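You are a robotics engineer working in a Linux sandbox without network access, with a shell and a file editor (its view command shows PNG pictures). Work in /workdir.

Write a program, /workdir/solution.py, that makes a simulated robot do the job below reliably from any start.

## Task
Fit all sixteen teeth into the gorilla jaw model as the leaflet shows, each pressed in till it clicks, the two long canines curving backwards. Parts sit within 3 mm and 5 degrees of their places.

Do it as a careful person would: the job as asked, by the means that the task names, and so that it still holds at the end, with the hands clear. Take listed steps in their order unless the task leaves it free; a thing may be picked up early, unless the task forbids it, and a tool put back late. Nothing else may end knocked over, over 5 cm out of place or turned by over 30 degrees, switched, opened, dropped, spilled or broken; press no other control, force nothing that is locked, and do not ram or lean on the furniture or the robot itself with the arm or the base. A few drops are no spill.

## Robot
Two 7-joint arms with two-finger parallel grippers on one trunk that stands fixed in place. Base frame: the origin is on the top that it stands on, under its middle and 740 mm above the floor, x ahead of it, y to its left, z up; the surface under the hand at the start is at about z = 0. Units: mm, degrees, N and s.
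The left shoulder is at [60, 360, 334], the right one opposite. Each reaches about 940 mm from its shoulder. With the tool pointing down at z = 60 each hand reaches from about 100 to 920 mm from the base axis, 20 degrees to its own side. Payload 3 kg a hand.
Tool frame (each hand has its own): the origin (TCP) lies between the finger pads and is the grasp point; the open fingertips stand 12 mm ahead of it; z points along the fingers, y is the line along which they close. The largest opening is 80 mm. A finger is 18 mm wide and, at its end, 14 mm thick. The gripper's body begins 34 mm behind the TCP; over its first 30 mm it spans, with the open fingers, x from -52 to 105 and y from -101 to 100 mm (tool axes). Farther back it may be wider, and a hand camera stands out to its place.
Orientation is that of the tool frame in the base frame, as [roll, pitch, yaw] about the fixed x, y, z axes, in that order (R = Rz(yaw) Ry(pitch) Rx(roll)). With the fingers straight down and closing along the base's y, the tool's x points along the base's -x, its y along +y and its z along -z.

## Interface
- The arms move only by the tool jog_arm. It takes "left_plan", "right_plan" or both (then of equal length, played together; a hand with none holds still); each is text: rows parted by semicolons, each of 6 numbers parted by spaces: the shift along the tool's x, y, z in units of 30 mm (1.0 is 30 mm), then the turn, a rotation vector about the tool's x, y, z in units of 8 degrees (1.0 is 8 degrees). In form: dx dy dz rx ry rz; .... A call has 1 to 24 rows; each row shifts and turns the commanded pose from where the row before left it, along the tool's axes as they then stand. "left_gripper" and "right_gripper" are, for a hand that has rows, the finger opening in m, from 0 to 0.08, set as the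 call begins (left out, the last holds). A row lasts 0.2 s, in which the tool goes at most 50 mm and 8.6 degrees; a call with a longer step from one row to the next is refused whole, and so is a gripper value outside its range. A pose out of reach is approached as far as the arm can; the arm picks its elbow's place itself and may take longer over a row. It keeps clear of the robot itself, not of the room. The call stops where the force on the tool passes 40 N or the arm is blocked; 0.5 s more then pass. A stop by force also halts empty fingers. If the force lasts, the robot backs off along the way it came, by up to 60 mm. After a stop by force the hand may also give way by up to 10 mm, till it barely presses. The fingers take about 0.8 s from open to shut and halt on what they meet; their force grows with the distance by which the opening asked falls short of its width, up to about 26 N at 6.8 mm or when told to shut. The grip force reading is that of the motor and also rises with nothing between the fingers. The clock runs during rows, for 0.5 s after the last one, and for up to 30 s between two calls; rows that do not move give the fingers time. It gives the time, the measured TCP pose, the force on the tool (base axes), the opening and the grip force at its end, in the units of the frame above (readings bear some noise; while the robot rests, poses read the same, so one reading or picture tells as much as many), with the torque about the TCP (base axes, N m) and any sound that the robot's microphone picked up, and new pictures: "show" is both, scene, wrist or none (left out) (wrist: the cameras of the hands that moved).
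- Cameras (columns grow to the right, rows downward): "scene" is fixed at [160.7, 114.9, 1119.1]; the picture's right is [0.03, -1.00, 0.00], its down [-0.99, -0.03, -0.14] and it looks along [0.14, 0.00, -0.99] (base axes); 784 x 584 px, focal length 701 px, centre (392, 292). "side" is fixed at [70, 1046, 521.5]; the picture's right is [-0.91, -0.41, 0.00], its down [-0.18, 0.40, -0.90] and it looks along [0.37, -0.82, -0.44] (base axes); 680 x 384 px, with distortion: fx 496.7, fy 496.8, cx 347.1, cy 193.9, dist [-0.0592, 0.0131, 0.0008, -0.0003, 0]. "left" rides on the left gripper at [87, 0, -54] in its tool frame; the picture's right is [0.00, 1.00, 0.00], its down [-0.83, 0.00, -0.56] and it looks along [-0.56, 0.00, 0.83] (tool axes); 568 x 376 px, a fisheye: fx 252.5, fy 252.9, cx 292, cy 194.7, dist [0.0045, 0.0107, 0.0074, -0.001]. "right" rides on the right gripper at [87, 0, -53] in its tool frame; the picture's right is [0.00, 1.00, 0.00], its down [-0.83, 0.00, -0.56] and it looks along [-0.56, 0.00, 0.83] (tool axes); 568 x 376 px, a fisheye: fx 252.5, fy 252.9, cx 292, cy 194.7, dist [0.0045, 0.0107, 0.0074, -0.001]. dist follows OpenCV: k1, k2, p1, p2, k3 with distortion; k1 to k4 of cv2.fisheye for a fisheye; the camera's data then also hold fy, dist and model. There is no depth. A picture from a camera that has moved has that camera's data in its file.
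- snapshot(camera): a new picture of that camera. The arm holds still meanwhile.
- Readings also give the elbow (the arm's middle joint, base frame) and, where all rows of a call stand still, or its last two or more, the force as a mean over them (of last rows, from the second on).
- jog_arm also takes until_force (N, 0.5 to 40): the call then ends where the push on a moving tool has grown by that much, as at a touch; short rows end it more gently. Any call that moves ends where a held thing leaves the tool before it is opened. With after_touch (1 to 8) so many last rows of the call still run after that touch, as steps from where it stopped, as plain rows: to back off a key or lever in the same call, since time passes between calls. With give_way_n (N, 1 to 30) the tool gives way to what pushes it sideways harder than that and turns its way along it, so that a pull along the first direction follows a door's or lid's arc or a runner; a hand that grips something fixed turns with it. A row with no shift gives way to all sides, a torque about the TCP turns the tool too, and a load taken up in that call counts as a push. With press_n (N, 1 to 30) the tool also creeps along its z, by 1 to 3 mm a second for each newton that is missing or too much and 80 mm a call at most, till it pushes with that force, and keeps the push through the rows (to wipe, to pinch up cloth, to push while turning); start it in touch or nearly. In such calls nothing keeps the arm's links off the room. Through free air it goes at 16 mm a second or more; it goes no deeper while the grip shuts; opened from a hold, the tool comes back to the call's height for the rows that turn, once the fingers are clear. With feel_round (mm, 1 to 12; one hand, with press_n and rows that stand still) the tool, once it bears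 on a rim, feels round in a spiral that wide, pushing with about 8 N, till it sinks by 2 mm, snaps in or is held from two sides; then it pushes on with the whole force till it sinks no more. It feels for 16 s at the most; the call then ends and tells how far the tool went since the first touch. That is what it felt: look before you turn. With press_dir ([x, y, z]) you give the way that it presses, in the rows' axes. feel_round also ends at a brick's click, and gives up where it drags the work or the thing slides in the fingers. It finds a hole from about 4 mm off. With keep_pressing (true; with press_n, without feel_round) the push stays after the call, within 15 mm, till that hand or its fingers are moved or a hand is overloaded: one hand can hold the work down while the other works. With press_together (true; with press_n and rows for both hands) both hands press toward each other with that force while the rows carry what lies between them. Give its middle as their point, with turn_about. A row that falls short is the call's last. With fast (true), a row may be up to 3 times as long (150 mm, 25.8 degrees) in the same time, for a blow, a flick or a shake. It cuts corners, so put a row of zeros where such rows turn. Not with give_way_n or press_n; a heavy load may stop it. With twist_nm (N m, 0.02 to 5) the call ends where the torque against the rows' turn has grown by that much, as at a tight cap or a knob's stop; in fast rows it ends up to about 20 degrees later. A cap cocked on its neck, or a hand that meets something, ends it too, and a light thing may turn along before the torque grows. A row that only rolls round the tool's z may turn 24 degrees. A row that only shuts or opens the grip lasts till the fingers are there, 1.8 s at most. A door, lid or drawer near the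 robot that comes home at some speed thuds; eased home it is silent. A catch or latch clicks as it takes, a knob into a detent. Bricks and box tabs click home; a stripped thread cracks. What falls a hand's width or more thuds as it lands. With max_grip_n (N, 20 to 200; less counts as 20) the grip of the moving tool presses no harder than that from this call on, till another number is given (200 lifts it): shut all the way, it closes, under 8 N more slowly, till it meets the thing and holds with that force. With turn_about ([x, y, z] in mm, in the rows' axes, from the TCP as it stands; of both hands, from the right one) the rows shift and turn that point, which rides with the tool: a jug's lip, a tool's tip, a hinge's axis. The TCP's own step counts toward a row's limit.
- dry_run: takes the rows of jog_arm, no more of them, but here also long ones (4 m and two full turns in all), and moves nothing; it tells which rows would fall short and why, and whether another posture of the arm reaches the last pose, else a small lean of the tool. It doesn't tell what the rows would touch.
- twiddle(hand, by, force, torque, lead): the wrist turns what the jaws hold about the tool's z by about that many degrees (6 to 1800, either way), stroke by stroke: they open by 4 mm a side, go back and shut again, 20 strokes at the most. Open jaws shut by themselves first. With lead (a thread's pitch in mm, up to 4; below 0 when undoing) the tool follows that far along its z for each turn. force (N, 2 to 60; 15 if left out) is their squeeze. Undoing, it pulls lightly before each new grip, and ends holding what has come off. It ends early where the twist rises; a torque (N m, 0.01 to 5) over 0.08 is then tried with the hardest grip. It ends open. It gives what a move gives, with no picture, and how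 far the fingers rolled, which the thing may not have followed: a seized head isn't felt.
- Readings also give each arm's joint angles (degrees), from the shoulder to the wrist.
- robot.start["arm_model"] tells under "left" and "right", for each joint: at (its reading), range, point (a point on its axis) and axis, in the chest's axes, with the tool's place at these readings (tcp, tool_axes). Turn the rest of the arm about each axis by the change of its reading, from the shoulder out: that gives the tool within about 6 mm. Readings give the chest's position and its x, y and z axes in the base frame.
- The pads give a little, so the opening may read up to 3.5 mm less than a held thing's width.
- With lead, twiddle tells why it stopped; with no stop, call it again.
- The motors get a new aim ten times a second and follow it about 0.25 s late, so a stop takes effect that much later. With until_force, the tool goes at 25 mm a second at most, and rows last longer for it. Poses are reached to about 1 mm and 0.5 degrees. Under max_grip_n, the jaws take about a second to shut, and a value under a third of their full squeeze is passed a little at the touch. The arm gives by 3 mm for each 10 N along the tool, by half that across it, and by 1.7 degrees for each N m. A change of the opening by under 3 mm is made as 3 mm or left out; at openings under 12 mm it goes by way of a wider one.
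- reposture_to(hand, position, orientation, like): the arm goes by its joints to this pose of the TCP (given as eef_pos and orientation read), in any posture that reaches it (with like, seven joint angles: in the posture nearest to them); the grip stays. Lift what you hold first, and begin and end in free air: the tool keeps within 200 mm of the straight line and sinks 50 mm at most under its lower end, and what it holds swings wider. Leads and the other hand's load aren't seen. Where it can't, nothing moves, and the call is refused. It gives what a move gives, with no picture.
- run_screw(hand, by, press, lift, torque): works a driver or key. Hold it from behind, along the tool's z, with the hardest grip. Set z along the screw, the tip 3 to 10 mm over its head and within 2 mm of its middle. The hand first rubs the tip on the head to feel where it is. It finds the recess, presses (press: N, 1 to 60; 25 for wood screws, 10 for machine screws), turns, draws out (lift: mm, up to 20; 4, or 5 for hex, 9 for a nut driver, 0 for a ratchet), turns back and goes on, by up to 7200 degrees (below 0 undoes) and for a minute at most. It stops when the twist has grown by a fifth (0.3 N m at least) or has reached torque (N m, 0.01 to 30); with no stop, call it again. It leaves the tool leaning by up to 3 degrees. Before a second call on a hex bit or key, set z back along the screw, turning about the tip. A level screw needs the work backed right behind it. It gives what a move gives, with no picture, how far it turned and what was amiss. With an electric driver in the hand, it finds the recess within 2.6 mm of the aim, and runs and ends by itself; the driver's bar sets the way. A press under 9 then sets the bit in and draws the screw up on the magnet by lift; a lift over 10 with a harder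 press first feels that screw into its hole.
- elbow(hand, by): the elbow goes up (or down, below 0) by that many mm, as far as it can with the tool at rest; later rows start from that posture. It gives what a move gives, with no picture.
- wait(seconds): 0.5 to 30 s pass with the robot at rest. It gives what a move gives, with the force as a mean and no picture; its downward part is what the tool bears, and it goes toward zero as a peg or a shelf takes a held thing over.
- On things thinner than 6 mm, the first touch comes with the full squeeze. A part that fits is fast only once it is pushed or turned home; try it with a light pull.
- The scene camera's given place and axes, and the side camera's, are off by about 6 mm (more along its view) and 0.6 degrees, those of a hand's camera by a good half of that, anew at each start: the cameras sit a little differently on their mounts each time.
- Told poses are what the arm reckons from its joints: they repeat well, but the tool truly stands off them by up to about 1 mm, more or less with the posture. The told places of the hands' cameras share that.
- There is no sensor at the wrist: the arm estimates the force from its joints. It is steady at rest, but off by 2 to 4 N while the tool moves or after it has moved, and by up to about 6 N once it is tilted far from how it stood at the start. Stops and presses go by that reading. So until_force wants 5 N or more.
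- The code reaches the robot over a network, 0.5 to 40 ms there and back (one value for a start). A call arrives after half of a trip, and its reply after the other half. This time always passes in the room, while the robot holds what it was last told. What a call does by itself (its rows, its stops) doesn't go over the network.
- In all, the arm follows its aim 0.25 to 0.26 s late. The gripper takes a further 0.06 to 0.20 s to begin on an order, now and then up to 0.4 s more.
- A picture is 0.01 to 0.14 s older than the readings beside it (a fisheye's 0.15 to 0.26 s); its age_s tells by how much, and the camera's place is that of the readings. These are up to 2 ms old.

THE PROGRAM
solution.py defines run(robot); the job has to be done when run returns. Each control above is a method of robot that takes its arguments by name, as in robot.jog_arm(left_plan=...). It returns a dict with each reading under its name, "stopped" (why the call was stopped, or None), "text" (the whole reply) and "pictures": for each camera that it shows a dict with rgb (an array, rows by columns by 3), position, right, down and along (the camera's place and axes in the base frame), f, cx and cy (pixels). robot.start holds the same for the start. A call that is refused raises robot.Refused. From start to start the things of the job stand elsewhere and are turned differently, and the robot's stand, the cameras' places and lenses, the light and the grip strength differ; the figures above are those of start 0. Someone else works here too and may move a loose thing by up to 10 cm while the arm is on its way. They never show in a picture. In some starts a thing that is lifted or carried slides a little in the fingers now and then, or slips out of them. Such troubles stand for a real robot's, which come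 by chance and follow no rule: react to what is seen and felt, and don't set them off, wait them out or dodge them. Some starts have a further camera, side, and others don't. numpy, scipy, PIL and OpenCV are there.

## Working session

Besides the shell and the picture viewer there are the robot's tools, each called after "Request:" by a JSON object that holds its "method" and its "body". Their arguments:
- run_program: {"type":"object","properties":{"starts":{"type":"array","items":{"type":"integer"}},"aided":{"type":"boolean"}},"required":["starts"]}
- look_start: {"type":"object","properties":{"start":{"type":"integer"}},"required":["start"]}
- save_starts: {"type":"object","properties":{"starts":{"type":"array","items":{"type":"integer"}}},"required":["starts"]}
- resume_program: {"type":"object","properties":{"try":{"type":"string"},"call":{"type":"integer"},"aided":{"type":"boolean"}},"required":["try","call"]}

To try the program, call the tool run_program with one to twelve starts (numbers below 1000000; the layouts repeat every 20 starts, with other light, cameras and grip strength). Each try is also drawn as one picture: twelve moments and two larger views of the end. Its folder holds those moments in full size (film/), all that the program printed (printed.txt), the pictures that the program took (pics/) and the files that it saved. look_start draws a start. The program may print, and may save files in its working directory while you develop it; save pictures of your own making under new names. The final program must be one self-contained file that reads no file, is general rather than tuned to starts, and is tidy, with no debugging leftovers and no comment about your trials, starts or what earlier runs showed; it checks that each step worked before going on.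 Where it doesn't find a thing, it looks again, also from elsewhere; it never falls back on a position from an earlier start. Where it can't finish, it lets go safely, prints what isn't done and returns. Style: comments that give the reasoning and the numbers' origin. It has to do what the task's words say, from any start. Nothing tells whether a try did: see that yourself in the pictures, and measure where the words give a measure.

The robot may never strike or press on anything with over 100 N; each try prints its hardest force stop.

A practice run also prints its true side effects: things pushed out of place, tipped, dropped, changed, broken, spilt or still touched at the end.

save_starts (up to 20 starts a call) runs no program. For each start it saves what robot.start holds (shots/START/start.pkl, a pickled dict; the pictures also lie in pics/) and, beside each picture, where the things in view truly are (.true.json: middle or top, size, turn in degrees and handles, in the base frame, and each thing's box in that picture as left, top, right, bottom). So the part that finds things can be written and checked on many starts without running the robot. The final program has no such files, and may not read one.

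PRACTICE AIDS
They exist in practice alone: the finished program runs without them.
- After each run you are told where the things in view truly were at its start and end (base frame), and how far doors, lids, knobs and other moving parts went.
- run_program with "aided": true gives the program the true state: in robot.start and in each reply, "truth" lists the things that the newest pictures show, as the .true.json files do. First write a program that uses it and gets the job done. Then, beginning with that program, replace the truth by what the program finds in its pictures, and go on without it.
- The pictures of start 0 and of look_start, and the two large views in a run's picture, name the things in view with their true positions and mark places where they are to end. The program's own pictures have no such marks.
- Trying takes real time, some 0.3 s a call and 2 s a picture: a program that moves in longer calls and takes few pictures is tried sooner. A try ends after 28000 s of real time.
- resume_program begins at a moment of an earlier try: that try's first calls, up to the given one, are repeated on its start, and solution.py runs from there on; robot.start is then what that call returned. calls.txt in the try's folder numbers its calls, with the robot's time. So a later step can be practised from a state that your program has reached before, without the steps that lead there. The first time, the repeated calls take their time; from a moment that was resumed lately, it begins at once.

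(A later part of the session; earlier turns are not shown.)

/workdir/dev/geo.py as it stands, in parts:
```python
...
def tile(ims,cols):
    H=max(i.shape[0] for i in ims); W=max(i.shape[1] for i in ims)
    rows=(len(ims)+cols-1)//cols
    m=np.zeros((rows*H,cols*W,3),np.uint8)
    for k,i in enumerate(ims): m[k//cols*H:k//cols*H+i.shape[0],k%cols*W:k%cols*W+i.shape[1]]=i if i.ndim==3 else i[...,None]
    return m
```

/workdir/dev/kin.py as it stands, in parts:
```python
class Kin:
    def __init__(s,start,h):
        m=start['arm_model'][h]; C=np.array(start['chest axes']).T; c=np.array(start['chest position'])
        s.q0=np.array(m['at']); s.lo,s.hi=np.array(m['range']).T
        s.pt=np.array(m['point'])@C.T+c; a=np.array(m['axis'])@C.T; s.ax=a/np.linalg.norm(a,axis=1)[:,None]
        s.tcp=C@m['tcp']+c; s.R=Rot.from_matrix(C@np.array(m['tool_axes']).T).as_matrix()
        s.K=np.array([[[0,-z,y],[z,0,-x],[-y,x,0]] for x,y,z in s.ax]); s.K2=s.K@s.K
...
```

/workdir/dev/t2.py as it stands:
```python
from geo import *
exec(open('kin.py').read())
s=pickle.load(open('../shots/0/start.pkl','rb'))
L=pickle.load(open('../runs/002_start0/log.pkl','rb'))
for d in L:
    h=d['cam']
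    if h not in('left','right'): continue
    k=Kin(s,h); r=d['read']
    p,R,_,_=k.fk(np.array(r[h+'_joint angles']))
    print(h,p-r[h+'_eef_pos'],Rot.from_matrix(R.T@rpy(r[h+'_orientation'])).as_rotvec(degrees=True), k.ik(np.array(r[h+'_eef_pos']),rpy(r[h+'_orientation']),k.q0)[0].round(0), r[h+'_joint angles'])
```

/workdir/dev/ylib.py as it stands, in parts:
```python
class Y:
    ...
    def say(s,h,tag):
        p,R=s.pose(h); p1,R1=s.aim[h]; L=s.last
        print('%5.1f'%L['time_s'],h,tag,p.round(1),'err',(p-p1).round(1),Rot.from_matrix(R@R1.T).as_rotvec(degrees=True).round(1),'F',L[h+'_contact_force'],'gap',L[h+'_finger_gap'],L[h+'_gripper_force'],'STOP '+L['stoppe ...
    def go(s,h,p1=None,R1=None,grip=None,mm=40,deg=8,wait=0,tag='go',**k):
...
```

```bash
mkdir -p /workdir/src; cd /workdir/src; python - <<'EOF'
import pickle,numpy as np
for n in range(20):
    s=pickle.load(open(f'../shots/{n}/start.pkl','rb'))
    print(n,np.round(s['pictures']['side']['position']),np.round(s['pictures']['scene']['position']),s['pictures']['scene'].get('dist'),s['pictures']['scene']['rgb'].shape)
EOF
cat > a_base.py <<'EOF'
"""Fit the sixteen teeth into the gorilla jaw model.

The teeth lie on their sides and have to go in root down, between neighbours
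that leave room for the fingers only across the row. So each one is moved twice:

1. A leaning hand takes it by the crown, leans the other way and stands it in a
   hole of one of the two blue racks.
2. An upright hand takes it from there, carries it to its socket and presses
   till it clicks.

A tooth that a leaning hand can't get at is first laid on a free spot. Every
grip and every insertion is aimed from a fresh picture and checked afterwards;
a tooth that is lost on the way is looked for and begun anew.

Units are mm, degrees and N. A pose is a rotation matrix R and a position p.
"""
import itertools
from dataclasses import dataclass

import cv2
import numpy as np
from scipy import ndimage
from scipy.spatial.transform import Rotation

# ---------------------------------------------------------------- geometry

UP = np.array([0., 0., 1.])
DOWN = np.diag([-1., 1., -1.])  # fingers down, hand camera on the robot's side


def turn(vector):
    return cv2.Rodrigues(np.radians(np.asarray(vector, float)))[0]


def turn_of(R):
    return Rotation.from_matrix(R).as_rotvec(degrees=True)


def rx(angle):
    return turn([angle, 0, 0])


def ry(angle):
    return turn([0, angle, 0])


def rz(angle):
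    return turn([0, 0, angle])


def length(vector):
    return np.linalg.norm(vector, axis=-1)


def unit(vector):
    return vector / length(vector)[..., None]


def bearing(vector):
    return np.degrees(np.arctan2(vector[1], vector[0]))


def angle_between(a, b):
    return np.degrees(np.arccos(np.clip(a @ b, -1, 1)))


def grid(*axes):
    return np.stack(np.meshgrid(*axes, indexing="ij"), -1).reshape(-1, len(axes)).astype(float)


def box_skin(low, high, step):
    """Points on the top and the four sides of a box."""
    points = grid(*[np.linspace(a, b, int(np.ceil((b - a) / step)) + 1) for a, b in zip(low, high)])
    return points[(points == high).any(1) | (points[:, :2] == low[:2]).any(1)]


class Setback(Exception):
    """A step didn't work out; the tooth in question is looked for and begun anew."""


EOF
cat > e_arm.py <<'EOF'
# ---------------------------------------------------------------- arms

# The hand as boxes in the tool frame, mirrored in y: x from, x to, y from, y to,
# z from, z to, and the berth that each keeps. The sizes are the robot's stated
# ones, with the outline that its cameras show of it. The fingers' y is counted
# from the pad's face.
FINGERS = np.array([[-9, 9, 0, 14.5, -8, 12.5, 1],
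                    [-10, 10, 0, 21, -16, -8, 2],
                    [-11, 11, 0, 27, -34, -16, 2]], float)
HAND = np.array([[-20, 20, -102, 102, -110, -34, 3],     # body
                 [-52, -20, -17, 17, -80, -43, 3],       # block opposite the camera
                 [77, 98, -13, 13, -82, -47, 4],         # camera, in two steps
                 [98, 111, -13, 13, -82, -60, 4],
                 [20, 91, -13, 13, -100, -65, 4],        # its stalk
                 [-22, 22, -97, 97, -152, -110, 8],      # button pad and cable
                 [-46, 46, -46, 46, -290, -110, 10]], float)  # last link
CORNERS = np.array(list(itertools.product((0, 1), (2, 3), (4, 5))))
# Balls round the wrist, three places on the forearm and the elbow, berth included.
LINK_SHARES = np.array([0, .25, .5, .75, 1])[:, None]
LINK_RADII = np.array([80, 100, 100, 90, 105])


def hand_room(obstacles, R, p, gap, backoff=0., load=0.):
    """Least room, beyond its berths, between the hand and the table or the obstacles.

    obstacles has rows of x, y, z, radius. gap is the opening, or the two between
    which the fingers move. backoff adds the way that the hand comes along its z,
    load a block of that half size round the grasp point, for a held tooth.
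    """
    boxes = np.vstack([FINGERS + np.array([0, 0, np.min(gap), np.max(gap), 0, 0, 0]) / 2, HAND])
    if load:
        boxes = np.vstack([boxes, [-load, load, -15, 15, -10, load, 0]])
    corners = boxes[:, CORNERS]
    heights = corners[..., 0] * R[2, 0] - abs(corners[..., 1] * R[2, 1]) + corners[..., 2] * R[2, 2]
    room = (p[2] + heights.min(1) - boxes[:, 6]).min()
    local = (obstacles[:, :3] - p) @ R
    near = (abs(local[:, 0] - 30) < 130) & (abs(local[:, 1]) < 150) & (local[:, 2] < 80)
    if near.any():
        x, y, z = local[near].T[..., None]
        dx = np.maximum(np.maximum(boxes[:, 0] - x, x - boxes[:, 1]), 0)
        dy = np.maximum(np.maximum(boxes[:, 2] - abs(y), abs(y) - boxes[:, 3]), 0)
        dz = np.maximum(np.maximum(boxes[:, 4] - backoff - z, z - boxes[:, 5]), 0)
        apart = np.sqrt(dx * dx + dy * dy + dz * dz) - boxes[:, 6]
        room = min(room, (apart.min(1) - obstacles[near, 3]).min())
    return room


def link_room(obstacles, balls):
    """The same for the wrist, the forearm and the elbow."""
    near = obstacles[obstacles[:, 2] + obstacles[:, 3] > (balls[:, 2] - LINK_RADII).min() - 30]
    apart = length(near[:, None, :3] - balls) - LINK_RADII - near[:, 3:]
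    return min(apart.min(initial=99), (balls[:, 2] - LINK_RADII).min())


class Arm:
    """One arm: its kinematics, from the model that the robot gives, and its moves."""

    def __init__(self, robot, name, readings):
        self.robot, self.name, self.readings = robot, name, readings
        self.side = 1 if name == "left" else -1
        model = robot.start["arm_model"][name]
        chest_R, chest_p = np.array(readings["chest axes"]).T, np.array(readings["chest position"])
        self.zero = np.array(model["at"])
        self.low, self.high = np.array(model["range"]).T
        self.points = np.array(model["point"]) @ chest_R.T + chest_p
        self.axes = unit(np.array(model["axis"]) @ chest_R.T)
        self.cross = np.array([np.cross(np.eye(3), axis) for axis in self.axes])
        self.tcp = chest_R @ model["tcp"] + chest_p
        self.tool = Rotation.from_matrix(chest_R @ np.array(model["tool_axes"]).T).as_matrix()
        self.shoulder = self.points[0]
        self.aim = self.pose()
        self.mount = np.zeros(6)  # how the hand camera truly sits, see View

    def read(self, name):
        return np.array(self.readings[f"{self.name}_{name}"], float)

    def pose(self):
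        return Rotation.from_euler("xyz", self.read("orientation"), degrees=True).as_matrix(), self.read("eef_pos")

    def chain(self, q):
        """Tool poses, joint points and joint axes for many rows of joint angles."""
        angle = np.radians(q - self.zero)[..., None, None]
        steps = np.eye(3) + np.sin(angle) * self.cross + (1 - np.cos(angle)) * (self.cross @ self.cross)
        R, shift = np.tile(np.eye(3), (len(q), 1, 1)), np.zeros((len(q), 3))
        points, axes = np.empty((2, len(q), 7, 3))
        for i in range(7):
            points[:, i], axes[:, i] = R @ self.points[i] + shift, R @ self.axes[i]
            R = R @ steps[:, i]
            shift = points[:, i] - R @ self.points[i]
        return R @ self.tool, R @ self.tcp + shift, points, axes

    def balls(self, q):
        points = self.chain(np.atleast_2d(q))[2]
        return points[:, 4:5] + LINK_SHARES * (points[:, 3:4] - points[:, 4:5])

    def strain(self, q):
        """A posture's cost and its slope: joints near their ends, or the elbow swung aside."""
        below, above = np.exp((self.low - q) / 10), np.exp((q - self.high) / 10)
        swing = np.array([0, 0, 1, 0, .3, 0, 0]) / 70 ** 2
        return (4 * (below + above) + swing * q * q).sum(-1), .4 * (above - below) + 2 * swing * q

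    def solve(self, R, p):
        """Joint angles and their strain (inf: out of reach) for many tool poses."""
        count = len(p)
        # Three first guesses each: elbow up, and swung to either side.
        q = np.repeat([[0., 0, 0, 130, 0, 50, 0], [-45, 25, 45, 130, -30, 40, 0],
                       [45, 25, -45, 130, 30, 40, 0]], count, 0)
        R, p = np.tile(R, (3, 1, 1)), np.tile(p, (3, 1))
        q[:, 0] -= bearing((p - 200 * R[:, :, 2] - self.shoulder).T)
        rest = self.chain(q)[0].transpose(0, 2, 1) @ R
        roll = -np.degrees(np.arctan2(rest[:, 1, 0] - rest[:, 0, 1], rest[:, 0, 0] + rest[:, 1, 1]))
        middle = (self.low[6] + self.high[6]) / 2
        q[:, 6] = (roll - middle + 180) % 360 - 180 + middle
        for step in range(30):
            q = np.clip(q, self.low, self.high)
            now_R, now_p, points, axes = self.chain(q)
            error = np.hstack([(p - now_p) / 300, np.cross(now_R, R, axis=1).sum(2) / 2])
            J = np.concatenate([np.cross(axes, now_p[:, None] - points) / 300, axes], 2)
            # The spare joint is spent on easing the strain, save in the last steps.
            ease = np.clip(-12 * self.strain(q)[1], -.15, .15) * (step < 26)
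            need = error - (ease[:, None] @ J)[:, 0]
            weights = np.linalg.solve(J.transpose(0, 2, 1) @ J + 1e-3 * np.eye(6), need[..., None])
            change = np.degrees((J @ weights)[..., 0] + ease)
            q = q + change / np.maximum(1, abs(change).max(1, keepdims=True) / 20)
        # The robot's own moves want a few degrees to spare in each joint.
        good = (abs(error).max(1) < 2e-3) & (np.minimum(q - self.low, self.high - q).min(1) > 4)
        good &= (now_R * R).sum((1, 2)) > 2
        strain = np.where(good, self.strain(q)[0], np.inf).reshape(3, count)
        best = strain.argmin(0)
        return q.reshape(3, count, 7)[best, np.arange(count)], strain.min(0)

    def note(self, reply, R, p):
        """Keep the readings and the commanded pose, from which the next rows start."""
        self.readings.update(reply)
        self.aim = self.pose() if reply["stopped"] else (R, p)
        return reply

    def move(self, R, p, step=30., gap=None, rest=0, **options):
        """Go straight to a pose, by step mm a row; gap sets the fingers as the move begins."""
        from_R, from_p = self.aim
        spin = turn_of(from_R.T @ R)
        count = int(max(length(p - from_p) / step, length(spin) / 6)) + 1
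        rows = [np.r_[(from_R @ turn(spin * i / count)).T @ (p - from_p) / 30, spin / 8] / count
                for i in range(count)] + [np.zeros(6)] * rest
        if gap is not None:
            options[f"{self.name}_gripper"] = float(np.clip(gap, 0, 80)) / 1000
        for first in range(0, len(rows), 24):
            plan = ";".join(" ".join(f"{v:.5f}" for v in row) for row in rows[first:first + 24])
            reply = self.note(self.robot.jog_arm(**{f"{self.name}_plan": plan}, **options), R, p)
            if reply["stopped"]:
                break
        return reply

    def shift(self, by, **options):
        return self.move(self.aim[0], self.aim[1] + by, **options)

    def grip(self, gap):
        self.shift(np.zeros(3), gap=gap, rest=4)  # a second of still rows, for the fingers
        return float(self.read("finger_gap"))

    def swing(self, q, pose=None):
        """Go to joint angles, in pieces so short that the robot's own way is the straight one."""
        start = self.read("joint angles")
        count = int((abs(q - start) / [50, 50, 60, 50, 90, 60, 170]).max()) + 1
        way = start + np.linspace(0, 1, count + 1)[1:, None] * (q - start)
        poses = list(zip(*self.chain(way)[:2]))
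        poses[-1] = pose or poses[-1]
        for like, (R, p) in zip(way, poses):
            angles = Rotation.from_matrix(R).as_euler("xyz", degrees=True)
            try:
                reply = self.robot.reposture_to(hand=self.name, position=p.tolist(),
                                                orientation=angles.tolist(), like=like.tolist())
            except self.robot.Refused as refusal:
                raise Setback(f"the {self.name} arm can't go there: {refusal}")
            if self.note(reply, R, p)["stopped"]:
                raise Setback(f"the {self.name} arm was stopped: {reply['stopped']}")


EOF
cat > /tmp/t.py <<'EOF'
import pickle,time
class Rb: start=pickle.load(open('../shots/0/start.pkl','rb'))
a=Arm(Rb,'left',dict(Rb.start))
np.set_printoptions(precision=1,suppress=True,linewidth=200)
print(a.chain(np.array([[-0.2, 3.9, 54.8, 168.7, -18.7, 9.7, 82.3]]))[1])
for th in (0,45,-33):
  print('th',th)
  for p in ([250,360,40],[330,360,40],[400,360,40],[550,360,40],[400,-100,40],[500,-300,40]):
    R=np.array([rz(az)@ry(th)@DOWN for az in range(0,360,15)]); t=time.time()
    q,s=a.solve(R,np.tile(p,(len(R),1)).astype(float)); print(p,' '.join('%3.1f'%x if x<9 else ' - ' for x in s),round(time.time()-t,2))
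print(q[::4])
EOF
cat a_base.py e_arm.py /tmp/t.py > /tmp/t2.py; python /tmp/t2.py
```

```text
0 [  70. 1046.  522.] [ 161.  115. 1119.] None (584, 784, 3)
1 [ -25. -880.  571.] [ 128. -135. 1140.] None (584, 784, 3)
2 [238. 931. 399.] [ 114.   26. 1104.] None (584, 784, 3)
3 [  80. -682.  537.] [ 248.  306. 1441.] None (584, 784, 3)
4 [146. 975. 482.] [  98.   27. 1102.] None (584, 784, 3)
5 [ 64. 931. 528.] [  61. -115. 1029.] None (584, 784, 3)
6 [ -64. 1269.  679.] [ -50.  -55. 1422.] None (584, 784, 3)
7 [ 723. -807.  410.] [ -12.   48. 1086.] None (584, 784, 3)
8 [ 93. 989. 444.] [ 104.   59. 1062.] None (584, 784, 3)
9 [ 114. -758.  550.] [  23.  -36. 1030.] None (584, 784, 3)
10 [628. 910. 493.] [ 116.   28. 1079.] None (584, 784, 3)
11 [ 165. -783.  452.] [ 155.  -20. 1076.] None (584, 784, 3)
12 [ 582. -834.  336.] [   7.  112. 1091.] None (584, 784, 3)
13 [ 394. 1124.  684.] [  70.   95. 1075.] None (584, 784, 3)
14 [ 277. -914.  560.] [ -46.  -86. 1044.] None (584, 784, 3)
15 [-12. 943. 366.] [  31.  -21. 1095.] None (584, 784, 3)
16 [ 74. 805. 545.] [ 124. -113. 1100.] None (584, 784, 3)
17 [305. 836. 502.] [  -2.  -10. 1028.] None (584, 784, 3)
18 [  19. -826.  352.] [  22. -108. 1056.] None (584, 784, 3)
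19 [685. 829. 443.] [  44.   -6. 1096.] None (584, 784, 3)
[[220.   81.5  73.3]]
th 0
[250, 360, 40]  -   -   -   -   -   -   -   -   -   -   -   -   -   -   -   -   -   -   -   -   -   -   -   -  0.02
[330, 360, 40]  -   -   -   -   -   -   -   -  3.1 3.0 3.1  -   -   -   -   -   -   -   -   -   -   -   -   -  0.01
[400, 360, 40] 1.6 1.6 1.6 1.6 1.6 1.6 1.6 1.5 1.6 2.1 1.6 1.5 1.6 1.6 1.6 1.6 1.6 1.6 1.6 1.6 1.6 1.6 1.6 1.6 0.01
[550, 360, 40] 0.1 0.1 0.1 0.1 0.1 0.2 0.2 0.4 0.8 2.9 0.8 0.4 0.2 0.2 0.1 0.1 0.1 0.1 0.1 0.1 0.1 0.1 0.1 0.1 0.01
[400, -100, 40] 0.0 0.1 0.1 0.2 0.6 2.4 1.9 0.5 0.2 0.1 0.1 0.0 0.0 0.0 0.0 0.0 0.0 0.0 0.0 0.0 0.0 0.0 0.0 0.0 0.01
[500, -300, 40] 0.4 0.4 0.5 0.9 2.9  -   -  1.5 0.6 0.4 0.4 0.4 0.4 0.4 0.4 0.4 0.4 0.4 0.4 0.4 0.4 0.4 0.4 0.4 0.01
th 45
[250, 360, 40] 1.1 1.1 1.3 1.5 2.0 2.6  -   -   -   -   -   -   -   -   -   -   -   -   -  2.6 2.0 1.5 1.3 1.1 0.01
[330, 360, 40] 0.3 0.3 0.3 0.5 0.7 1.0 1.4 1.9 2.7  -   -   -   -   -   -   -  2.7 2.0 1.4 1.0 0.7 0.5 0.3 0.3 0.01
[400, 360, 40] 0.1 0.1 0.1 0.2 0.3 0.4 0.7 1.0 1.4 1.9 2.7 5.4  -  5.4 2.7 1.9 1.4 1.0 0.7 0.4 0.3 0.2 0.1 0.1 0.01
[550, 360, 40] 0.0 0.0 0.0 0.1 0.1 0.2 0.2 0.4 0.6 0.9 1.4  -   -  3.1 1.4 0.9 0.6 0.4 0.2 0.1 0.1 0.1 0.0 0.0 0.01
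[400, -100, 40] 0.1 0.1 0.2 0.2 0.4 0.6 0.9 1.5  -  3.5 1.4 0.8 0.6 0.4 0.2 0.2 0.1 0.1 0.1 0.1 0.1 0.1 0.1 0.1 0.01
[500, -300, 40]  -   -   -  0.6 0.4 0.4 0.5 0.7 0.8 0.7 0.5 0.4 0.3 0.4  -   -   -   -   -   -   -   -   -   -  0.01
th -33
[250, 360, 40]  -   -   -   -   -   -   -   -   -   -   -  2.8 2.7 2.7  -   -   -   -   -   -   -   -   -   -  0.01
[330, 360, 40]  -   -   -   -   -   -  2.5 2.1 1.7 1.4 1.1 0.9 0.8 0.8 0.9 1.0 1.2 1.6 1.9 2.4 2.8 3.4 4.2  -  0.01
[400, 360, 40]  -  5.8  -   -  2.6 2.0 1.7 1.8 1.4 1.0 0.7 0.5 0.3 0.3 0.3 0.4 0.5 0.6 0.9 1.1 1.4 1.8 2.3 4.4 0.01
[550, 360, 40]  -   -  2.7 1.1 0.9 0.9 1.0 2.0 2.7 1.4 0.7 0.3 0.2 0.1 0.1 0.1 0.1 0.1 0.2 0.4 0.5 0.7 1.1 1.7 0.01
[400, -100, 40] 0.7 0.7 0.9 2.3  -   -  1.3 0.6 0.3 0.1 0.1 0.1 0.1 0.1 0.1 0.2 0.3 0.4 0.7 0.9 1.4 1.9 1.2 0.8 0.01
[500, -300, 40] 0.4 0.6 1.6  -   -   -   -   -   -   -   -   -   -   -   -  0.4 0.2 0.2 0.2 0.2 0.2 0.2 0.2 0.2 0.01
[[  73.8   64.2  -20.4   70.8  -21.1   34.5   83. ]
 [  66.4   89.6  -18.    14.6   -7.7   93.7  118.9]
 [  56.9   87.9   -0.1   12.7   -1.6  109.8 -183.4]
 [  47.3   89.2   13.6   14.1    9.7   97.2 -129.5]
 [  45.7   64.6    9.5   65.3   33.3   44.   -94. ]
 [  54.2   58.9    3.    84.8    3.5    3.4   -8.5]]
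```

```bash
cd /workdir/src; cat > ../dev/e5.py <<'EOF'
import pickle
def looking(target,az,el,dist):
    R=rz(az)@ry(el-55.9)@DOWN
    return R,np.array(target,float)-R@(np.array([87,0,-54.])+dist*np.array([-.56,0,.83]))
def run(robot):
    rd=dict(robot.start); arms=[Arm(robot,n,rd) for n in('left','right')]; log=[]
    def snap(c,tag):
        r=robot.snapshot(camera=c); log.append(dict(cam=c,tag=tag,pic=r['pictures'][c],truth=r.get('truth'),read={k:v for k,v in rd.items() if k not in('pictures','text','arm_model','truth')}))
    def go(a,R,p):
        q,s=a.solve(R[None],p[None])
        if not np.isfinite(s[0]): print('no ik',p); return False
        try: a.swing(q[0],(R,p))
        except Setback as e: print(e); return False
        print(a.name,rd['time_s'],p.round(),(a.pose()[1]-p).round(1),(a.read('joint angles')-q[0]).round()); return True
    for a in arms: a.move(DOWN,np.r_[a.aim[1][:2],380.])
    for a in arms: go(a,DOWN,np.array([380,620.*a.side,330]))
    snap('scene','scene')
    tr=log[0]['truth']; tr=tr if isinstance(tr,list) else tr['things'] if 'things' in tr else sum(tr.values(),[])
    jaw=[t for t in tr if 'jaw' in t['name']][0]['centre']
    teeth=[np.array(t['centre']) for t in tr if 'tooth' in t['name']]
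    for a in arms:
        s=a.side
        for az,el,d in((0,70,230),(-70*s,60,230),(60*s,80,230)):
            if go(a,*looking([jaw[0],jaw[1],50],az,el,d)): snap(a.name,'jaw')
        for x,y in((420,200),(420,430)):
            if go(a,*looking([x,jaw[1]+s*y,10],0,80,290)): snap(a.name,'survey')
        for t in [t for t in teeth if (t[1]-jaw[1])*s>0 and t[0]<490][:3]:
            if go(a,*looking(t,0,80,200)): snap(a.name,'top')
        a.move(a.aim[0],np.r_[a.aim[1][:2],300.]); go(a,DOWN,np.array([380,620.*a.side,330]))
    pickle.dump(log,open('log.pkl','wb'))
EOF
cat a_base.py e_arm.py ../dev/e5.py > ../solution.py
```

```text
(no output)
```

Request:
{"method": "run_program", "body": {"starts": [1,3,5,7,8,10], "aided": true}}

```text
start 1: the program ran to its end; ended at 56 s after 45 calls; force stops 0; side effects: none; picture: runs/006_start1/film.png
truly, at the start (base frame, mm): gorilla jaw model middle [294.0, -56.0, 47.0], turned -103.0 degrees; molar tooth middle [308.0, 107.0, 12.0], turned -118.0 degrees; incisor tooth middle [471.0, -181.0, 9.0], turned 32.0 degrees; canine tooth middle [509.0, -9.0, 11.0], turned 118.0 degrees; premolar tooth middle [418.0, 337.0, 10.0], turned -105.0 degrees; molar tooth middle [484.0, 168.0, 12.0], turned -45.0 degrees; incisor tooth middle [325.0, 352.0, 9.0], turned -7.0 degrees; molar tooth middle [298.0, 314.0, 12.0], turned 100.0 degrees; premolar tooth middle [486.0, 39.0, 10.0], turned 160.0 degrees; molar tooth middle [442.0, -448.0, 11.0], turned 61.0 degrees; premolar tooth middle [479.0, -307.0, 10.0], turned -89.0 degrees; incisor tooth middle [533.0, -300.0, 7.0], turned 4.0 degrees; molar tooth middle [298.0, -257.0, 11.0], turned 64.0 degrees; premolar tooth middle [331.0, -378.0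, 10.0], turned -80.0 degrees; canine tooth middle [558.0, -464.0, 11.0], turned -142.0 degrees; molar tooth middle [342.0, -451.0, 11.0], turned -161.0 degrees
truly, at the end (base frame, mm): gorilla jaw model middle [294.0, -56.0, 47.0], turned -103.0 degrees; molar tooth middle [308.0, 107.0, 12.0], turned -118.0 degrees; incisor tooth middle [471.0, -181.0, 9.0], turned 32.0 degrees; canine tooth middle [509.0, -9.0, 11.0], turned 118.0 degrees; premolar tooth middle [418.0, 337.0, 10.0], turned -105.0 degrees; molar tooth middle [484.0, 168.0, 12.0], turned -45.0 degrees; incisor tooth middle [325.0, 352.0, 9.0], turned -7.0 degrees; molar tooth middle [298.0, 314.0, 12.0], turned 100.0 degrees; premolar tooth middle [486.0, 39.0, 10.0], turned 160.0 degrees; molar tooth middle [442.0, -448.0, 11.0], turned 61.0 degrees; premolar tooth middle [479.0, -307.0, 10.0], turned -89.0 degrees; incisor tooth middle [533.0, -300.0, 7.0], turned 4.0 degrees; molar tooth middle [298.0, -257.0, 11.0], turned 64.0 degrees; premolar tooth middle [331.0, -378.0, 10.0], turned -80.0 degrees; canine tooth middle [558.0, -464.0, 11.0], turned -142.0 degrees; molar tooth middle [342.0, -451.0, 11.0], turned -161.0 degrees
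left 6.0 [380. 620. 330.] [-0.4 -0.2 -0.2] [ 2. -0. -1.  0. -1. -0.  1.]
right 8.0 [ 380. -620.  330.] [0.4 0.  0.2] [-1.  0.  1. -0.  0.  0. -0.]
left 12.4 [287. -56. 193.] [-0.7  0.4 -0.3] [-13.  -0.  14.   0.  -1.  -0.   1.]
left 14.5 [283. -26. 190.] [ 0.1  0.4 -0.1] [-16.  -0.  16.   0.   1.  -0.  -1.]
left 17.3 [303. -41. 192.] [ 0.1 -0.1 -0.1] [-15.  -0.  15.  -0.   1.   0.  -0.]
left 19.4 [427. 144. 211.] [0.2 0.5 0.2] [-1. -0.  1.  0. -0. -0. -0.]
left 21.0 [427. 374. 211.] [0.2 0.1 0.3] [ 2.  0. -2. -0. -0.  0.  0.]
left 23.0 [331. 107. 124.] [ 0.2 -0.3 -0.1] [-1. -0.  1.  0. -0. -0.  0.]
left 24.8 [441. 337. 122.] [0.2 0.4 0.2] [ 3.  0. -4.  0.  1. -0. -1.]
left 26.1 [507. 168. 124.] [ 0.1 -0.8  0.2] [-1.  0.  1.  0. -1. -0.  0.]
left 31.6 [380. 620. 330.] [ 0.1 -0.9 -0.2] [ 2. -0. -1.  0. -0. -0.  0.]
right 36.1 [287. -56. 193.] [-0.3 -0.5 -0.5] [-2. -0.  2.  0.  0. -0. -0.]
right 38.2 [283. -86. 190.] [ 0.  -0.5 -0. ] [-1. -0.  1.  0.  1. -0. -1.]
right 41.0 [303. -71. 192.] [ 0.  -0.8  0.1] [ 2.  0. -2.  0. -1. -0.  0.]
right 43.8 [ 427. -256.  211.] [-0.5  0.2  0.1] [ 5. -0. -5.  0. -0. -0.  0.]
right 45.5 [ 427. -486.  211.] [-0.   0.3  0.2] [ 7. -0. -7.  0. -1. -0.  1.]
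right 47.7 [ 494. -181.  121.] [-0.5 -1.4  0.1] [-1. -0.  1.  0. -1. -0.  0.]
right 49.9 [ 465. -448.  123.] [-0.1 -0.1  0.1] [ 0. -0. -0.  0.  0. -0.  0.]
right 51.8 [ 502. -307.  122.] [ 0.3 -0.4  0.3] [-0. -0.  0.  0. -0. -0.  0.]
right 56.2 [ 380. -620.  330.] [-0.2 -0.2 -0.5] [-0.  0.  0.  0.  0. -0. -0.]

start 3: the program ran to its end; ended at 55 s after 45 calls; force stops 0; side effects: none; picture: runs/006_start3/film.png
truly, at the start (base frame, mm): gorilla jaw model middle [379.0, 145.0, 47.0], turned -82.0 degrees; molar tooth middle [310.0, 297.0, 11.0], turned -34.0 degrees; incisor tooth middle [457.0, 533.0, 7.0], turned -95.0 degrees; canine tooth middle [344.0, 437.0, 11.0], turned 120.0 degrees; premolar tooth middle [482.0, 348.0, 10.0], turned -171.0 degrees; molar tooth middle [518.0, 401.0, 12.0], turned 10.0 degrees; incisor tooth middle [323.0, 383.0, 7.0], turned -75.0 degrees; molar tooth middle [486.0, 428.0, 12.0], turned -88.0 degrees; premolar tooth middle [435.0, 520.0, 10.0], turned 30.0 degrees; molar tooth middle [381.0, -253.0, 11.0], turned -152.0 degrees; premolar tooth middle [528.0, 0.0, 10.0], turned 74.0 degrees; incisor tooth middle [478.0, -198.0, 7.0], turned 106.0 degrees; molar tooth middle [477.0, -32.0, 11.0], turned -171.0 degrees; premolar tooth middle [328.0, -275.0, 10.0], turned 96.0 degrees; canine tooth middle [304.0, -166.0, 11.0], turned -50.0 degrees; molar tooth middle [490.0, -96.0, 11.0], turned -82.0 degrees
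truly, at the end (base frame, mm): gorilla jaw model middle [379.0, 145.0, 47.0], turned -82.0 degrees; molar tooth middle [310.0, 297.0, 11.0], turned -34.0 degrees; incisor tooth middle [457.0, 533.0, 7.0], turned -95.0 degrees; canine tooth middle [344.0, 437.0, 11.0], turned 120.0 degrees; premolar tooth middle [482.0, 348.0, 10.0], turned -171.0 degrees; molar tooth middle [518.0, 401.0, 12.0], turned 10.0 degrees; incisor tooth middle [323.0, 383.0, 7.0], turned -75.0 degrees; molar tooth middle [486.0, 428.0, 12.0], turned -88.0 degrees; premolar tooth middle [435.0, 520.0, 10.0], turned 30.0 degrees; molar tooth middle [381.0, -253.0, 11.0], turned -152.0 degrees; premolar tooth middle [528.0, 0.0, 10.0], turned 74.0 degrees; incisor tooth middle [478.0, -198.0, 7.0], turned 106.0 degrees; molar tooth middle [477.0, -32.0, 11.0], turned -171.0 degrees; premolar tooth middle [328.0, -275.0, 10.0], turned 96.0 degrees; canine tooth middle [304.0, -166.0, 11.0], turned -50.0 degrees; molar tooth middle [490.0, -96.0, 11.0], turned -82.0 degrees
left 3.8 [380. 620. 330.] [-0.2  0.2  0. ] [ 2.  0. -2. -0. -1.  0.  0.]
right 8.5 [ 380. -620.  330.] [ 0.5  0.1 -0.2] [-0.  0.  0. -0.  0.  0. -0.]
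left 12.1 [372. 145. 193.] [-0.3  0.   0.1] [-2. -0.  2.  0.  0. -0. -1.]
left 14.2 [368. 175. 190.] [-0.1 -0.4 -0.4] [ 0.  0. -0.  0.  0. -0. -0.]
left 17.1 [388. 160. 192.] [ 0.3 -0.1 -0.1] [ 2.  0. -2. -0. -1. -0.  1.]
left 19.2 [427. 345. 211.] [-0.   0.4  0.1] [ 2. -0. -2.  0. -0. -0.  0.]
left 21.5 [427. 575. 211.] [ 0.1 -0.9  0.1] [ 16.   0. -16.   0.   0.  -0.  -0.]
left 23.8 [333. 297. 123.] [0.1 0.  0.7] [-3. -0.  3. -0.  0.  0. -0.]
left 25.6 [480. 533. 119.] [0.4 0.9 0.3] [ 0.  0. -0. -0.  0.  0. -0.]
left 27.3 [367. 437. 123.] [0.6 0.5 0.3] [-3.  0.  3. -0.  0.  0. -0.]
left 31.3 [380. 620. 330.] [ 0.3 -0.5 -0.1] [ 1.  0. -1.  0. -1. -0.  1.]
right 35.6 [372. 145. 193.] [-0.4 -0.2 -0.7] [-1. -0.  1.  0. -1. -1.  1.]
right 37.8 [368. 115. 190.] [-0.2 -0.1 -0.1] [-2.  0.  2. -0. -1.  0.  1.]
right 40.8 [388. 130. 192.] [-0.1  0.2 -0.5] [-3.  0.  3.  0. -1. -0.  1.]
right 42.9 [427. -55. 211.] [ 0.2 -0.1 -0.4] [-0.  0.  0.  0.  0. -0. -0.]
right 44.4 [ 427. -285.  211.] [-0.1 -0.1 -0.8] [-0.  0.  0.  0. -0. -0.  0.]
right 45.6 [ 404. -253.  123.] [-0.1  0.  -0.8] [-3.  0.  3. -0. -0. -0.  0.]
right 47.1 [ 501. -198.  119.] [-0.   0.3 -0. ] [-1. -0.  1. -0. -0. -0.  0.]
right 48.5 [500. -32. 123.] [0.3 0.8 0.2] [-1.  0.  1. -0. -0. -0.  0.]
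right 55.1 [ 380. -620.  330.] [ 0.6  0.4 -0.4] [ 0.  0.  0.  0. -0. -0.  0.]

start 5: the program ran to its end; ended at 58 s after 45 calls; force stops 0; side effects: none; picture: runs/006_start5/film.png
truly, at the start (base frame, mm): gorilla jaw model middle [432.0, 121.0, 47.0], turned 94.0 degrees; molar tooth middle [374.0, 328.0, 28.0], turned -6.0 degrees; incisor tooth middle [330.0, 374.0, 7.0], turned 39.0 degrees; canine tooth middle [462.0, 269.0, 11.0], turned 127.0 degrees; premolar tooth middle [365.0, 265.0, 10.0], turned 127.0 degrees; molar tooth middle [519.0, 432.0, 12.0], turned -3.0 degrees; incisor tooth middle [329.0, 529.0, 9.0], turned -57.0 degrees; molar tooth middle [294.0, 323.0, 12.0], turned -163.0 degrees; premolar tooth middle [405.0, 518.0, 10.0], turned -146.0 degrees; molar tooth middle [338.0, -263.0, 11.0], turned 154.0 degrees; premolar tooth middle [337.0, -16.0, 10.0], turned -87.0 degrees; incisor tooth middle [284.0, -100.0, 7.0], turned 134.0 degrees; molar tooth middle [333.0, -206.0, 11.0], turned -93.0 degrees; premolar tooth middle [515.0, -245.0, 10.0], turned 155.0 degrees; canine tooth middle [434.0, -87.0, 39.0], turned 1.0 degrees; molar tooth middle [514.0, -150.0, 11.0], turned -106.0 degrees
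truly, at the end (base frame, mm): gorilla jaw model middle [432.0, 121.0, 47.0], turned 94.0 degrees; molar tooth middle [374.0, 328.0, 28.0], turned -6.0 degrees; incisor tooth middle [330.0, 374.0, 7.0], turned 39.0 degrees; canine tooth middle [462.0, 269.0, 11.0], turned 127.0 degrees; premolar tooth middle [365.0, 265.0, 10.0], turned 127.0 degrees; molar tooth middle [519.0, 432.0, 12.0], turned -3.0 degrees; incisor tooth middle [329.0, 529.0, 9.0], turned -57.0 degrees; molar tooth middle [294.0, 323.0, 12.0], turned -163.0 degrees; premolar tooth middle [405.0, 518.0, 10.0], turned -146.0 degrees; molar tooth middle [338.0, -263.0, 11.0], turned 154.0 degrees; premolar tooth middle [337.0, -16.0, 10.0], turned -87.0 degrees; incisor tooth middle [284.0, -100.0, 7.0], turned 134.0 degrees; molar tooth middle [333.0, -206.0, 11.0], turned -93.0 degrees; premolar tooth middle [515.0, -245.0, 10.0], turned 155.0 degrees; canine tooth middle [434.0, -87.0, 39.0], turned 1.0 degrees; molar tooth middle [514.0, -150.0, 11.0], turned -106.0 degrees
left 4.3 [380. 620. 330.] [-0.4  0.6  0. ] [ 2.  0. -1.  0. -1. -0.  1.]
right 7.7 [ 380. -620.  330.] [-1.  -0.3 -0.2] [-1. -0.  0.  0.  0. -0. -0.]
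left 11.1 [425. 121. 193.] [-0.2 -0.3 -0.4] [-8.  0.  8.  0.  0. -0. -0.]
left 13.3 [421. 151. 190.] [ 0.2 -0.5 -0.2] [ 0.  0. -0. -0. -0.  0.  0.]
left 16.3 [441. 136. 192.] [ 0.3 -0.6 -0.1] [ 0.  0. -0. -0.  0. -0.  0.]
left 18.4 [427. 321. 211.] [ 0.1  0.  -0. ] [ 1.  0. -1. -0. -0.  0.  0.]
left 20.1 [427. 551. 211.] [-0.1  0.7 -0.2] [ 15.   0. -16.  -0.   0.   0.  -0.]
left 22.1 [397. 328. 140.] [-0.   1.1 -0.1] [ 1. -0. -1. -0.  0. -0. -0.]
left 23.9 [353. 374. 119.] [ 0.3 -0.4 -0.4] [ 4.  0. -5. -0. -0. -0.  0.]
left 26.2 [485. 269. 123.] [-0.2  0.1  0.2] [-2. -0.  2.  0. -0. -0.  0.]
left 31.0 [380. 620. 330.] [-0.3 -0.6 -0.5] [ 2. -0. -1.  0. -1. -0.  0.]
right 35.7 [425. 121. 193.] [-0.1 -0.8 -0.2] [-1. -0.  1.  0. -1. -0.  0.]
right 38.7 [421.  91. 190.] [-0.3 -0.5  0.2] [-2. -0.  2.  0. -1. -0.  1.]
right 41.7 [441. 106. 192.] [ 0.3  0.1 -0.1] [ 1.  0. -1. -0.  1.  0. -1.]
right 43.8 [427. -79. 211.] [-0.  -0.1  0.4] [ 3. -0. -3.  0.  0. -0. -0.]
right 46.0 [ 427. -309.  211.] [ 0.1  0.  -0.6] [ 0.  0. -0.  0. -0. -0.  0.]
right 48.0 [ 361. -263.  123.] [-0.3 -0.2 -0. ] [-4. -0.  4.  0.  0. -0. -0.]
right 50.3 [360. -16. 122.] [-0.1 -0.7 -0. ] [-1. -0.  1.  0. -1. -0.  1.]
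right 52.3 [ 307. -100.  119.] [-0.5 -0.2 -0.1] [-2. -0.  2.  0. -0. -0.  0.]
right 58.2 [ 380. -620.  330.] [ 0.1 -0.3 -0.3] [-0.  0.  0. -0.  0.  0. -0.]

start 7: the program ran to its end; ended at 55 s after 42 calls; force stops 0; side effects: none; picture: runs/006_start7/film.png
truly, at the start (base frame, mm): gorilla jaw model middle [310.0, 11.0, 47.0], turned 88.0 degrees; molar tooth middle [250.0, 265.0, 11.0], turned 159.0 degrees; incisor tooth middle [512.0, 159.0, 9.0], turned 153.0 degrees; canine tooth middle [459.0, 453.0, 11.0], turned 113.0 degrees; premolar tooth middle [418.0, 141.0, 10.0], turned -101.0 degrees; molar tooth middle [277.0, 387.0, 12.0], turned 46.0 degrees; incisor tooth middle [450.0, 317.0, 7.0], turned 59.0 degrees; molar tooth middle [475.0, 309.0, 12.0], turned 127.0 degrees; premolar tooth middle [271.0, 189.0, 10.0], turned 146.0 degrees; molar tooth middle [380.0, -352.0, 11.0], turned 159.0 degrees; premolar tooth middle [435.0, -222.0, 10.0], turned -151.0 degrees; incisor tooth middle [447.0, -364.0, 7.0], turned -99.0 degrees; molar tooth middle [266.0, -363.0, 11.0], turned -33.0 degrees; premolar tooth middle [471.0, -272.0, 10.0], turned 160.0 degrees; canine tooth middle [325.0, -407.0, 11.0], turned 123.0 degrees; molar tooth middle [261.0, -222.0, 11.0], turned -176.0 degrees
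truly, at the end (base frame, mm): gorilla jaw model middle [310.0, 11.0, 47.0], turned 88.0 degrees; molar tooth middle [250.0, 265.0, 11.0], turned 159.0 degrees; incisor tooth middle [512.0, 159.0, 9.0], turned 153.0 degrees; canine tooth middle [459.0, 453.0, 11.0], turned 113.0 degrees; premolar tooth middle [418.0, 141.0, 10.0], turned -101.0 degrees; molar tooth middle [277.0, 387.0, 12.0], turned 46.0 degrees; incisor tooth middle [450.0, 317.0, 7.0], turned 59.0 degrees; molar tooth middle [475.0, 309.0, 12.0], turned 127.0 degrees; premolar tooth middle [271.0, 189.0, 10.0], turned 146.0 degrees; molar tooth middle [380.0, -352.0, 11.0], turned 159.0 degrees; premolar tooth middle [435.0, -222.0, 10.0], turned -151.0 degrees; incisor tooth middle [447.0, -364.0, 7.0], turned -99.0 degrees; molar tooth middle [266.0, -363.0, 11.0], turned -33.0 degrees; premolar tooth middle [471.0, -272.0, 10.0], turned 160.0 degrees; canine tooth middle [325.0, -407.0, 11.0], turned 123.0 degrees; molar tooth middle [261.0, -222.0, 11.0], turned -176.0 degrees
left 4.1 [380. 620. 330.] [-0.5  0.  -0.4] [ 1. -0. -1.  0. -1. -0.  0.]
right 6.7 [ 380. -620.  330.] [ 0.2  0.2 -0.3] [-0.  0.  0.  0.  0.  0. -0.]
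left 10.9 [303.  11. 193.] [-0.2 -0.2 -0.5] [-3.  0.  3. -0.  0.  0.  0.]
left 13.1 [299.  41. 190.] [0.2 0.3 0.4] [-3. -0.  3. -0.  0.  0. -1.]
left 15.9 [319.  26. 192.] [ 0.1  0.2 -0.1] [-5.  0.  5. -0.  1.  0. -1.]
left 18.2 [427. 211. 211.] [ 0.2  0.3 -0.3] [ 10.   0. -10.  -0.  -0.   0.   1.]
left 20.3 [427. 441. 211.] [-0.6  0.5  0.3] [ 6. -0. -6.  0. -0.  0.  0.]
no ik [272.91215713 265.         123.44568936]
left 21.6 [482. 453. 123.] [0.4 0.  0.2] [ 1. -0. -1. -0.  0.  0. -0.]
left 24.1 [441. 141. 122.] [-0.1  0.6 -0.1] [-0. -0.  0.  0. -0. -0.  0.]
left 30.9 [380. 620. 330.] [ 0.2 -0.2 -0.2] [ 1. -0. -1.  0. -1. -0.  1.]
right 35.7 [303.  11. 193.] [-1.   0.1 -0.3] [-10.  -0.  10.   0.   0.   0.   0.]
right 37.8 [299. -19. 190.] [ 0.4 -0.9  0.2] [-6. -0.  6.  0.  1.  0. -1.]
right 40.7 [319.  -4. 192.] [ 0.2 -0.4 -0.3] [-2. -0.  2.  0.  0.  0. -0.]
right 43.6 [ 427. -189.  211.] [-0.1  0.2  0.3] [ 10.  -0. -10.  -0.  -0.   0.   0.]
right 45.5 [ 427. -419.  211.] [-0.1 -0.4 -0.3] [ 2.  0. -2. -0. -0.  0.  0.]
right 46.8 [ 403. -352.  123.] [0.1 0.3 0.3] [-3. -0.  3. -0. -0.  0.  0.]
right 48.8 [ 458. -222.  122.] [ 0.2 -0.6  0.5] [-0. -0.  0. -0. -0.  0.  0.]
right 50.8 [ 470. -364.  119.] [0.4 0.2 0.5] [ 0. -0. -0. -0.  0.  0.  0.]
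right 54.6 [ 380. -620.  330.] [-0.3 -0.4 -0.4] [-0. -0.  0.  0.  0. -0. -1.]

start 8: the program ran to its end; ended at 56 s after 45 calls; force stops 0; side effects: none; picture: runs/006_start8/film.png
truly, at the start (base frame, mm): gorilla jaw model middle [373.0, 140.0, 47.0], turned -90.0 degrees; molar tooth middle [328.0, 551.0, 11.0], turned -46.0 degrees; incisor tooth middle [277.0, 429.0, 9.0], turned -115.0 degrees; canine tooth middle [295.0, 288.0, 11.0], turned 151.0 degrees; premolar tooth middle [239.0, 288.0, 10.0], turned 104.0 degrees; molar tooth middle [432.0, 512.0, 12.0], turned -152.0 degrees; incisor tooth middle [512.0, 293.0, 9.0], turned 174.0 degrees; molar tooth middle [294.0, 481.0, 11.0], turned 57.0 degrees; premolar tooth middle [434.0, 350.0, 10.0], turned 125.0 degrees; molar tooth middle [357.0, 12.0, 11.0], turned 130.0 degrees; premolar tooth middle [270.0, -166.0, 10.0], turned 173.0 degrees; incisor tooth middle [473.0, -180.0, 7.0], turned 59.0 degrees; molar tooth middle [475.0, -130.0, 11.0], turned 17.0 degrees; premolar tooth middle [282.0, -10.0, 10.0], turned 96.0 degrees; canine tooth middle [384.0, -87.0, 39.0], turned 6.0 degrees; molar tooth middle [377.0, -248.0, 11.0], turned 114.0 degrees
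truly, at the end (base frame, mm): gorilla jaw model middle [373.0, 140.0, 47.0], turned -90.0 degrees; molar tooth middle [328.0, 551.0, 11.0], turned -46.0 degrees; incisor tooth middle [277.0, 429.0, 9.0], turned -115.0 degrees; canine tooth middle [295.0, 288.0, 11.0], turned 151.0 degrees; premolar tooth middle [239.0, 288.0, 10.0], turned 104.0 degrees; molar tooth middle [432.0, 512.0, 12.0], turned -152.0 degrees; incisor tooth middle [512.0, 293.0, 9.0], turned 174.0 degrees; molar tooth middle [294.0, 481.0, 11.0], turned 57.0 degrees; premolar tooth middle [434.0, 350.0, 10.0], turned 125.0 degrees; molar tooth middle [357.0, 12.0, 11.0], turned 130.0 degrees; premolar tooth middle [270.0, -166.0, 10.0], turned 173.0 degrees; incisor tooth middle [473.0, -180.0, 7.0], turned 59.0 degrees; molar tooth middle [475.0, -130.0, 11.0], turned 17.0 degrees; premolar tooth middle [282.0, -10.0, 10.0], turned 96.0 degrees; canine tooth middle [384.0, -87.0, 39.0], turned 6.0 degrees; molar tooth middle [377.0, -248.0, 11.0], turned 114.0 degrees
left 3.8 [380. 620. 330.] [-0.3  0.7 -0.6] [ 1.  0. -1. -0. -1. -0.  0.]
right 7.8 [ 380. -620.  330.] [ 1.1  0.4 -0.5] [-0.  0.  1. -0.  0.  0.  0.]
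left 11.5 [366. 140. 193.] [-0.2 -0.2 -0.6] [-1.  0.  1.  0.  0. -0. -0.]
left 13.6 [362. 170. 190.] [-0.4  0.1 -0.2] [ 1. -0. -1.  0. -1.  0.  1.]
left 16.5 [382. 155. 192.] [ 0.2 -0.2 -0.4] [ 0.  0. -0. -0. -0. -0.  0.]
left 18.6 [427. 340. 211.] [-0.2  0.5 -0.1] [ 4.  0. -4. -0. -0.  0.  0.]
left 20.1 [427. 570. 211.] [-0.4  0.4 -0.2] [ 18.   0. -18.   0.   0.  -0.  -0.]
left 21.5 [351. 551. 123.] [-0.1 -0.4  0.4] [ 20.   0. -19.  -0.   1.   0.  -0.]
left 22.7 [300. 429. 121.] [ 0.3 -0.4  0.6] [ 1. -0. -1. -0. -0.  0.  0.]
left 24.1 [318. 288. 123.] [-0.3 -0.4 -0.1] [-1. -0.  1.  0.  0. -0. -0.]
left 28.1 [380. 620. 330.] [-0.3  0.8 -0.2] [ 1.  0. -1. -0. -1. -0.  0.]
right 32.9 [366. 140. 193.] [-0.4  0.5 -0.1] [-1. -0.  1.  0. -0. -0.  0.]
right 35.0 [362. 110. 190.] [-0.3 -0.  -0. ] [-2.  0.  2. -0. -0.  0.  0.]
right 38.0 [382. 125. 192.] [ 0.5 -0.4  0.3] [-3. -0.  3.  0. -1. -0.  1.]
right 40.1 [427. -60. 211.] [-0.3 -0.2  0.3] [-1. -0.  1.  0. -0. -0.  0.]
right 42.3 [ 427. -290.  211.] [ 0.8  0.9 -0.2] [-0.  0.  0. -0. -0. -0.  0.]
right 44.8 [380.  12. 123.] [ 0.2 -0.5 -0. ] [ 1.  0. -1. -0.  0.  0.  0.]
right 47.3 [ 293. -166.  122.] [ 0.1  0.2 -0.4] [ 4.  0. -4. -0. -0. -0.  1.]
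right 49.8 [ 496. -180.  119.] [-0.4  0.2 -0. ] [ 0. -0. -0.  0. -0. -0. -0.]
right 56.3 [ 380. -620.  330.] [-0.3  0.2  0.1] [-0.  0.  0. -0. -0.  0.  0.]

start 10: the program ran to its end; ended at 59 s after 44 calls; force stops 0; side effects: none; picture: runs/006_start10/film.png
truly, at the start (base frame, mm): gorilla jaw model middle [306.0, 91.0, 47.0], turned -88.0 degrees; molar tooth middle [283.0, 254.0, 11.0], turned 91.0 degrees; incisor tooth middle [360.0, 230.0, 9.0], turned 74.0 degrees; canine tooth middle [510.0, 161.0, 11.0], turned 72.0 degrees; premolar tooth middle [480.0, 478.0, 10.0], turned -143.0 degrees; molar tooth middle [331.0, 492.0, 12.0], turned 40.0 degrees; incisor tooth middle [556.0, 256.0, 9.0], turned 120.0 degrees; molar tooth middle [438.0, 353.0, 12.0], turned 55.0 degrees; premolar tooth middle [267.0, 415.0, 10.0], turned 14.0 degrees; molar tooth middle [486.0, -75.0, 11.0], turned 179.0 degrees; premolar tooth middle [488.0, -284.0, 10.0], turned -142.0 degrees; incisor tooth middle [315.0, -272.0, 7.0], turned -169.0 degrees; molar tooth middle [307.0, -185.0, 11.0], turned 68.0 degrees; premolar tooth middle [348.0, -52.0, 10.0], turned -150.0 degrees; canine tooth middle [547.0, -169.0, 11.0], turned -35.0 degrees; molar tooth middle [385.0, -302.0, 11.0], turned 13.0 degrees
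truly, at the end (base frame, mm): gorilla jaw model middle [306.0, 91.0, 47.0], turned -88.0 degrees; molar tooth middle [283.0, 254.0, 11.0], turned 91.0 degrees; incisor tooth middle [360.0, 230.0, 9.0], turned 74.0 degrees; canine tooth middle [510.0, 161.0, 11.0], turned 72.0 degrees; premolar tooth middle [480.0, 478.0, 10.0], turned -143.0 degrees; molar tooth middle [331.0, 492.0, 12.0], turned 40.0 degrees; incisor tooth middle [556.0, 256.0, 9.0], turned 120.0 degrees; molar tooth middle [438.0, 353.0, 12.0], turned 55.0 degrees; premolar tooth middle [267.0, 415.0, 10.0], turned 14.0 degrees; molar tooth middle [486.0, -75.0, 11.0], turned 179.0 degrees; premolar tooth middle [488.0, -284.0, 10.0], turned -142.0 degrees; incisor tooth middle [315.0, -272.0, 7.0], turned -169.0 degrees; molar tooth middle [307.0, -185.0, 11.0], turned 68.0 degrees; premolar tooth middle [348.0, -52.0, 10.0], turned -150.0 degrees; canine tooth middle [547.0, -169.0, 11.0], turned -35.0 degrees; molar tooth middle [385.0, -302.0, 11.0], turned 13.0 degrees
left 5.4 [380. 620. 330.] [ 0.3  0.2 -0.2] [ 1.  0. -1. -0. -1. -0.  1.]
right 7.7 [ 380. -620.  330.] [-0.5  0.   0.1] [-0. -0.  0.  0.  0. -0. -0.]
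left 12.2 [299.  91. 193.] [-0.3  0.7  0.2] [-2. -0.  2.  0.  0.  0. -0.]
left 14.3 [295. 121. 190.] [ 0.   0.7 -0.1] [-2. -0.  3.  0.  1.  0. -1.]
left 17.1 [315. 106. 192.] [ 0.2  0.5 -0.4] [ 0.  0. -0.  0. -0.  0.  0.]
left 19.4 [427. 291. 211.] [-0.   0.4 -0.7] [ 2. -0. -2.  0. -0. -0.  0.]
left 21.8 [427. 521. 211.] [ 0.4 -0.9  0.1] [ 17.  -0. -17.  -0.  -0.   0.   1.]
left 24.1 [306. 254. 123.] [-0.1 -0.2 -0.1] [-2. -0.  2. -0.  0.  0. -0.]
left 26.0 [383. 230. 121.] [-0.3  0.2 -0.4] [-4.  0.  4.  0. -0. -0.  0.]
left 28.4 [503. 478. 122.] [-0.2 -1.1  0.2] [ 1. -0. -1.  0.  0. -0. -0.]
left 32.6 [380. 620. 330.] [-0.2  0.3 -0.6] [ 1.  0. -1. -0. -0. -0.  0.]
right 37.5 [299.  91. 193.] [0.6 0.4 0. ] [-2.  0.  2. -0. -0.  0.  0.]
right 40.4 [295.  61. 190.] [-0.2 -0.1 -0.1] [-1. -0.  1.  0. -0. -0.  0.]
right 43.3 [315.  76. 192.] [ 0.3 -0.4 -0.4] [-6.  0.  6.  0. -0. -0.  0.]
right 45.4 [ 427. -109.  211.] [-0.  -0.8 -0.1] [ 7. -0. -7.  0.  1. -0. -1.]
right 47.1 [ 427. -339.  211.] [-0.1 -0.2  0.5] [ 3. -0. -3.  0. -0. -0.  0.]
right 48.8 [509. -75. 123.] [-0.   0.5 -0.1] [ 0. -0. -0.  0. -0. -0.  0.]
right 50.9 [ 511. -284.  122.] [-0.2  1.1  0.1] [-0. -0.  0.  0. -0. -0.  0.]
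right 53.3 [ 338. -272.  119.] [ 0.5 -0.5  0.2] [-4. -0.  4.  0.  0. -0. -0.]
right 58.5 [ 380. -620.  330.] [0.3 0.4 0.4] [-0. -0.  0. -0.  0.  0. -0.]
```

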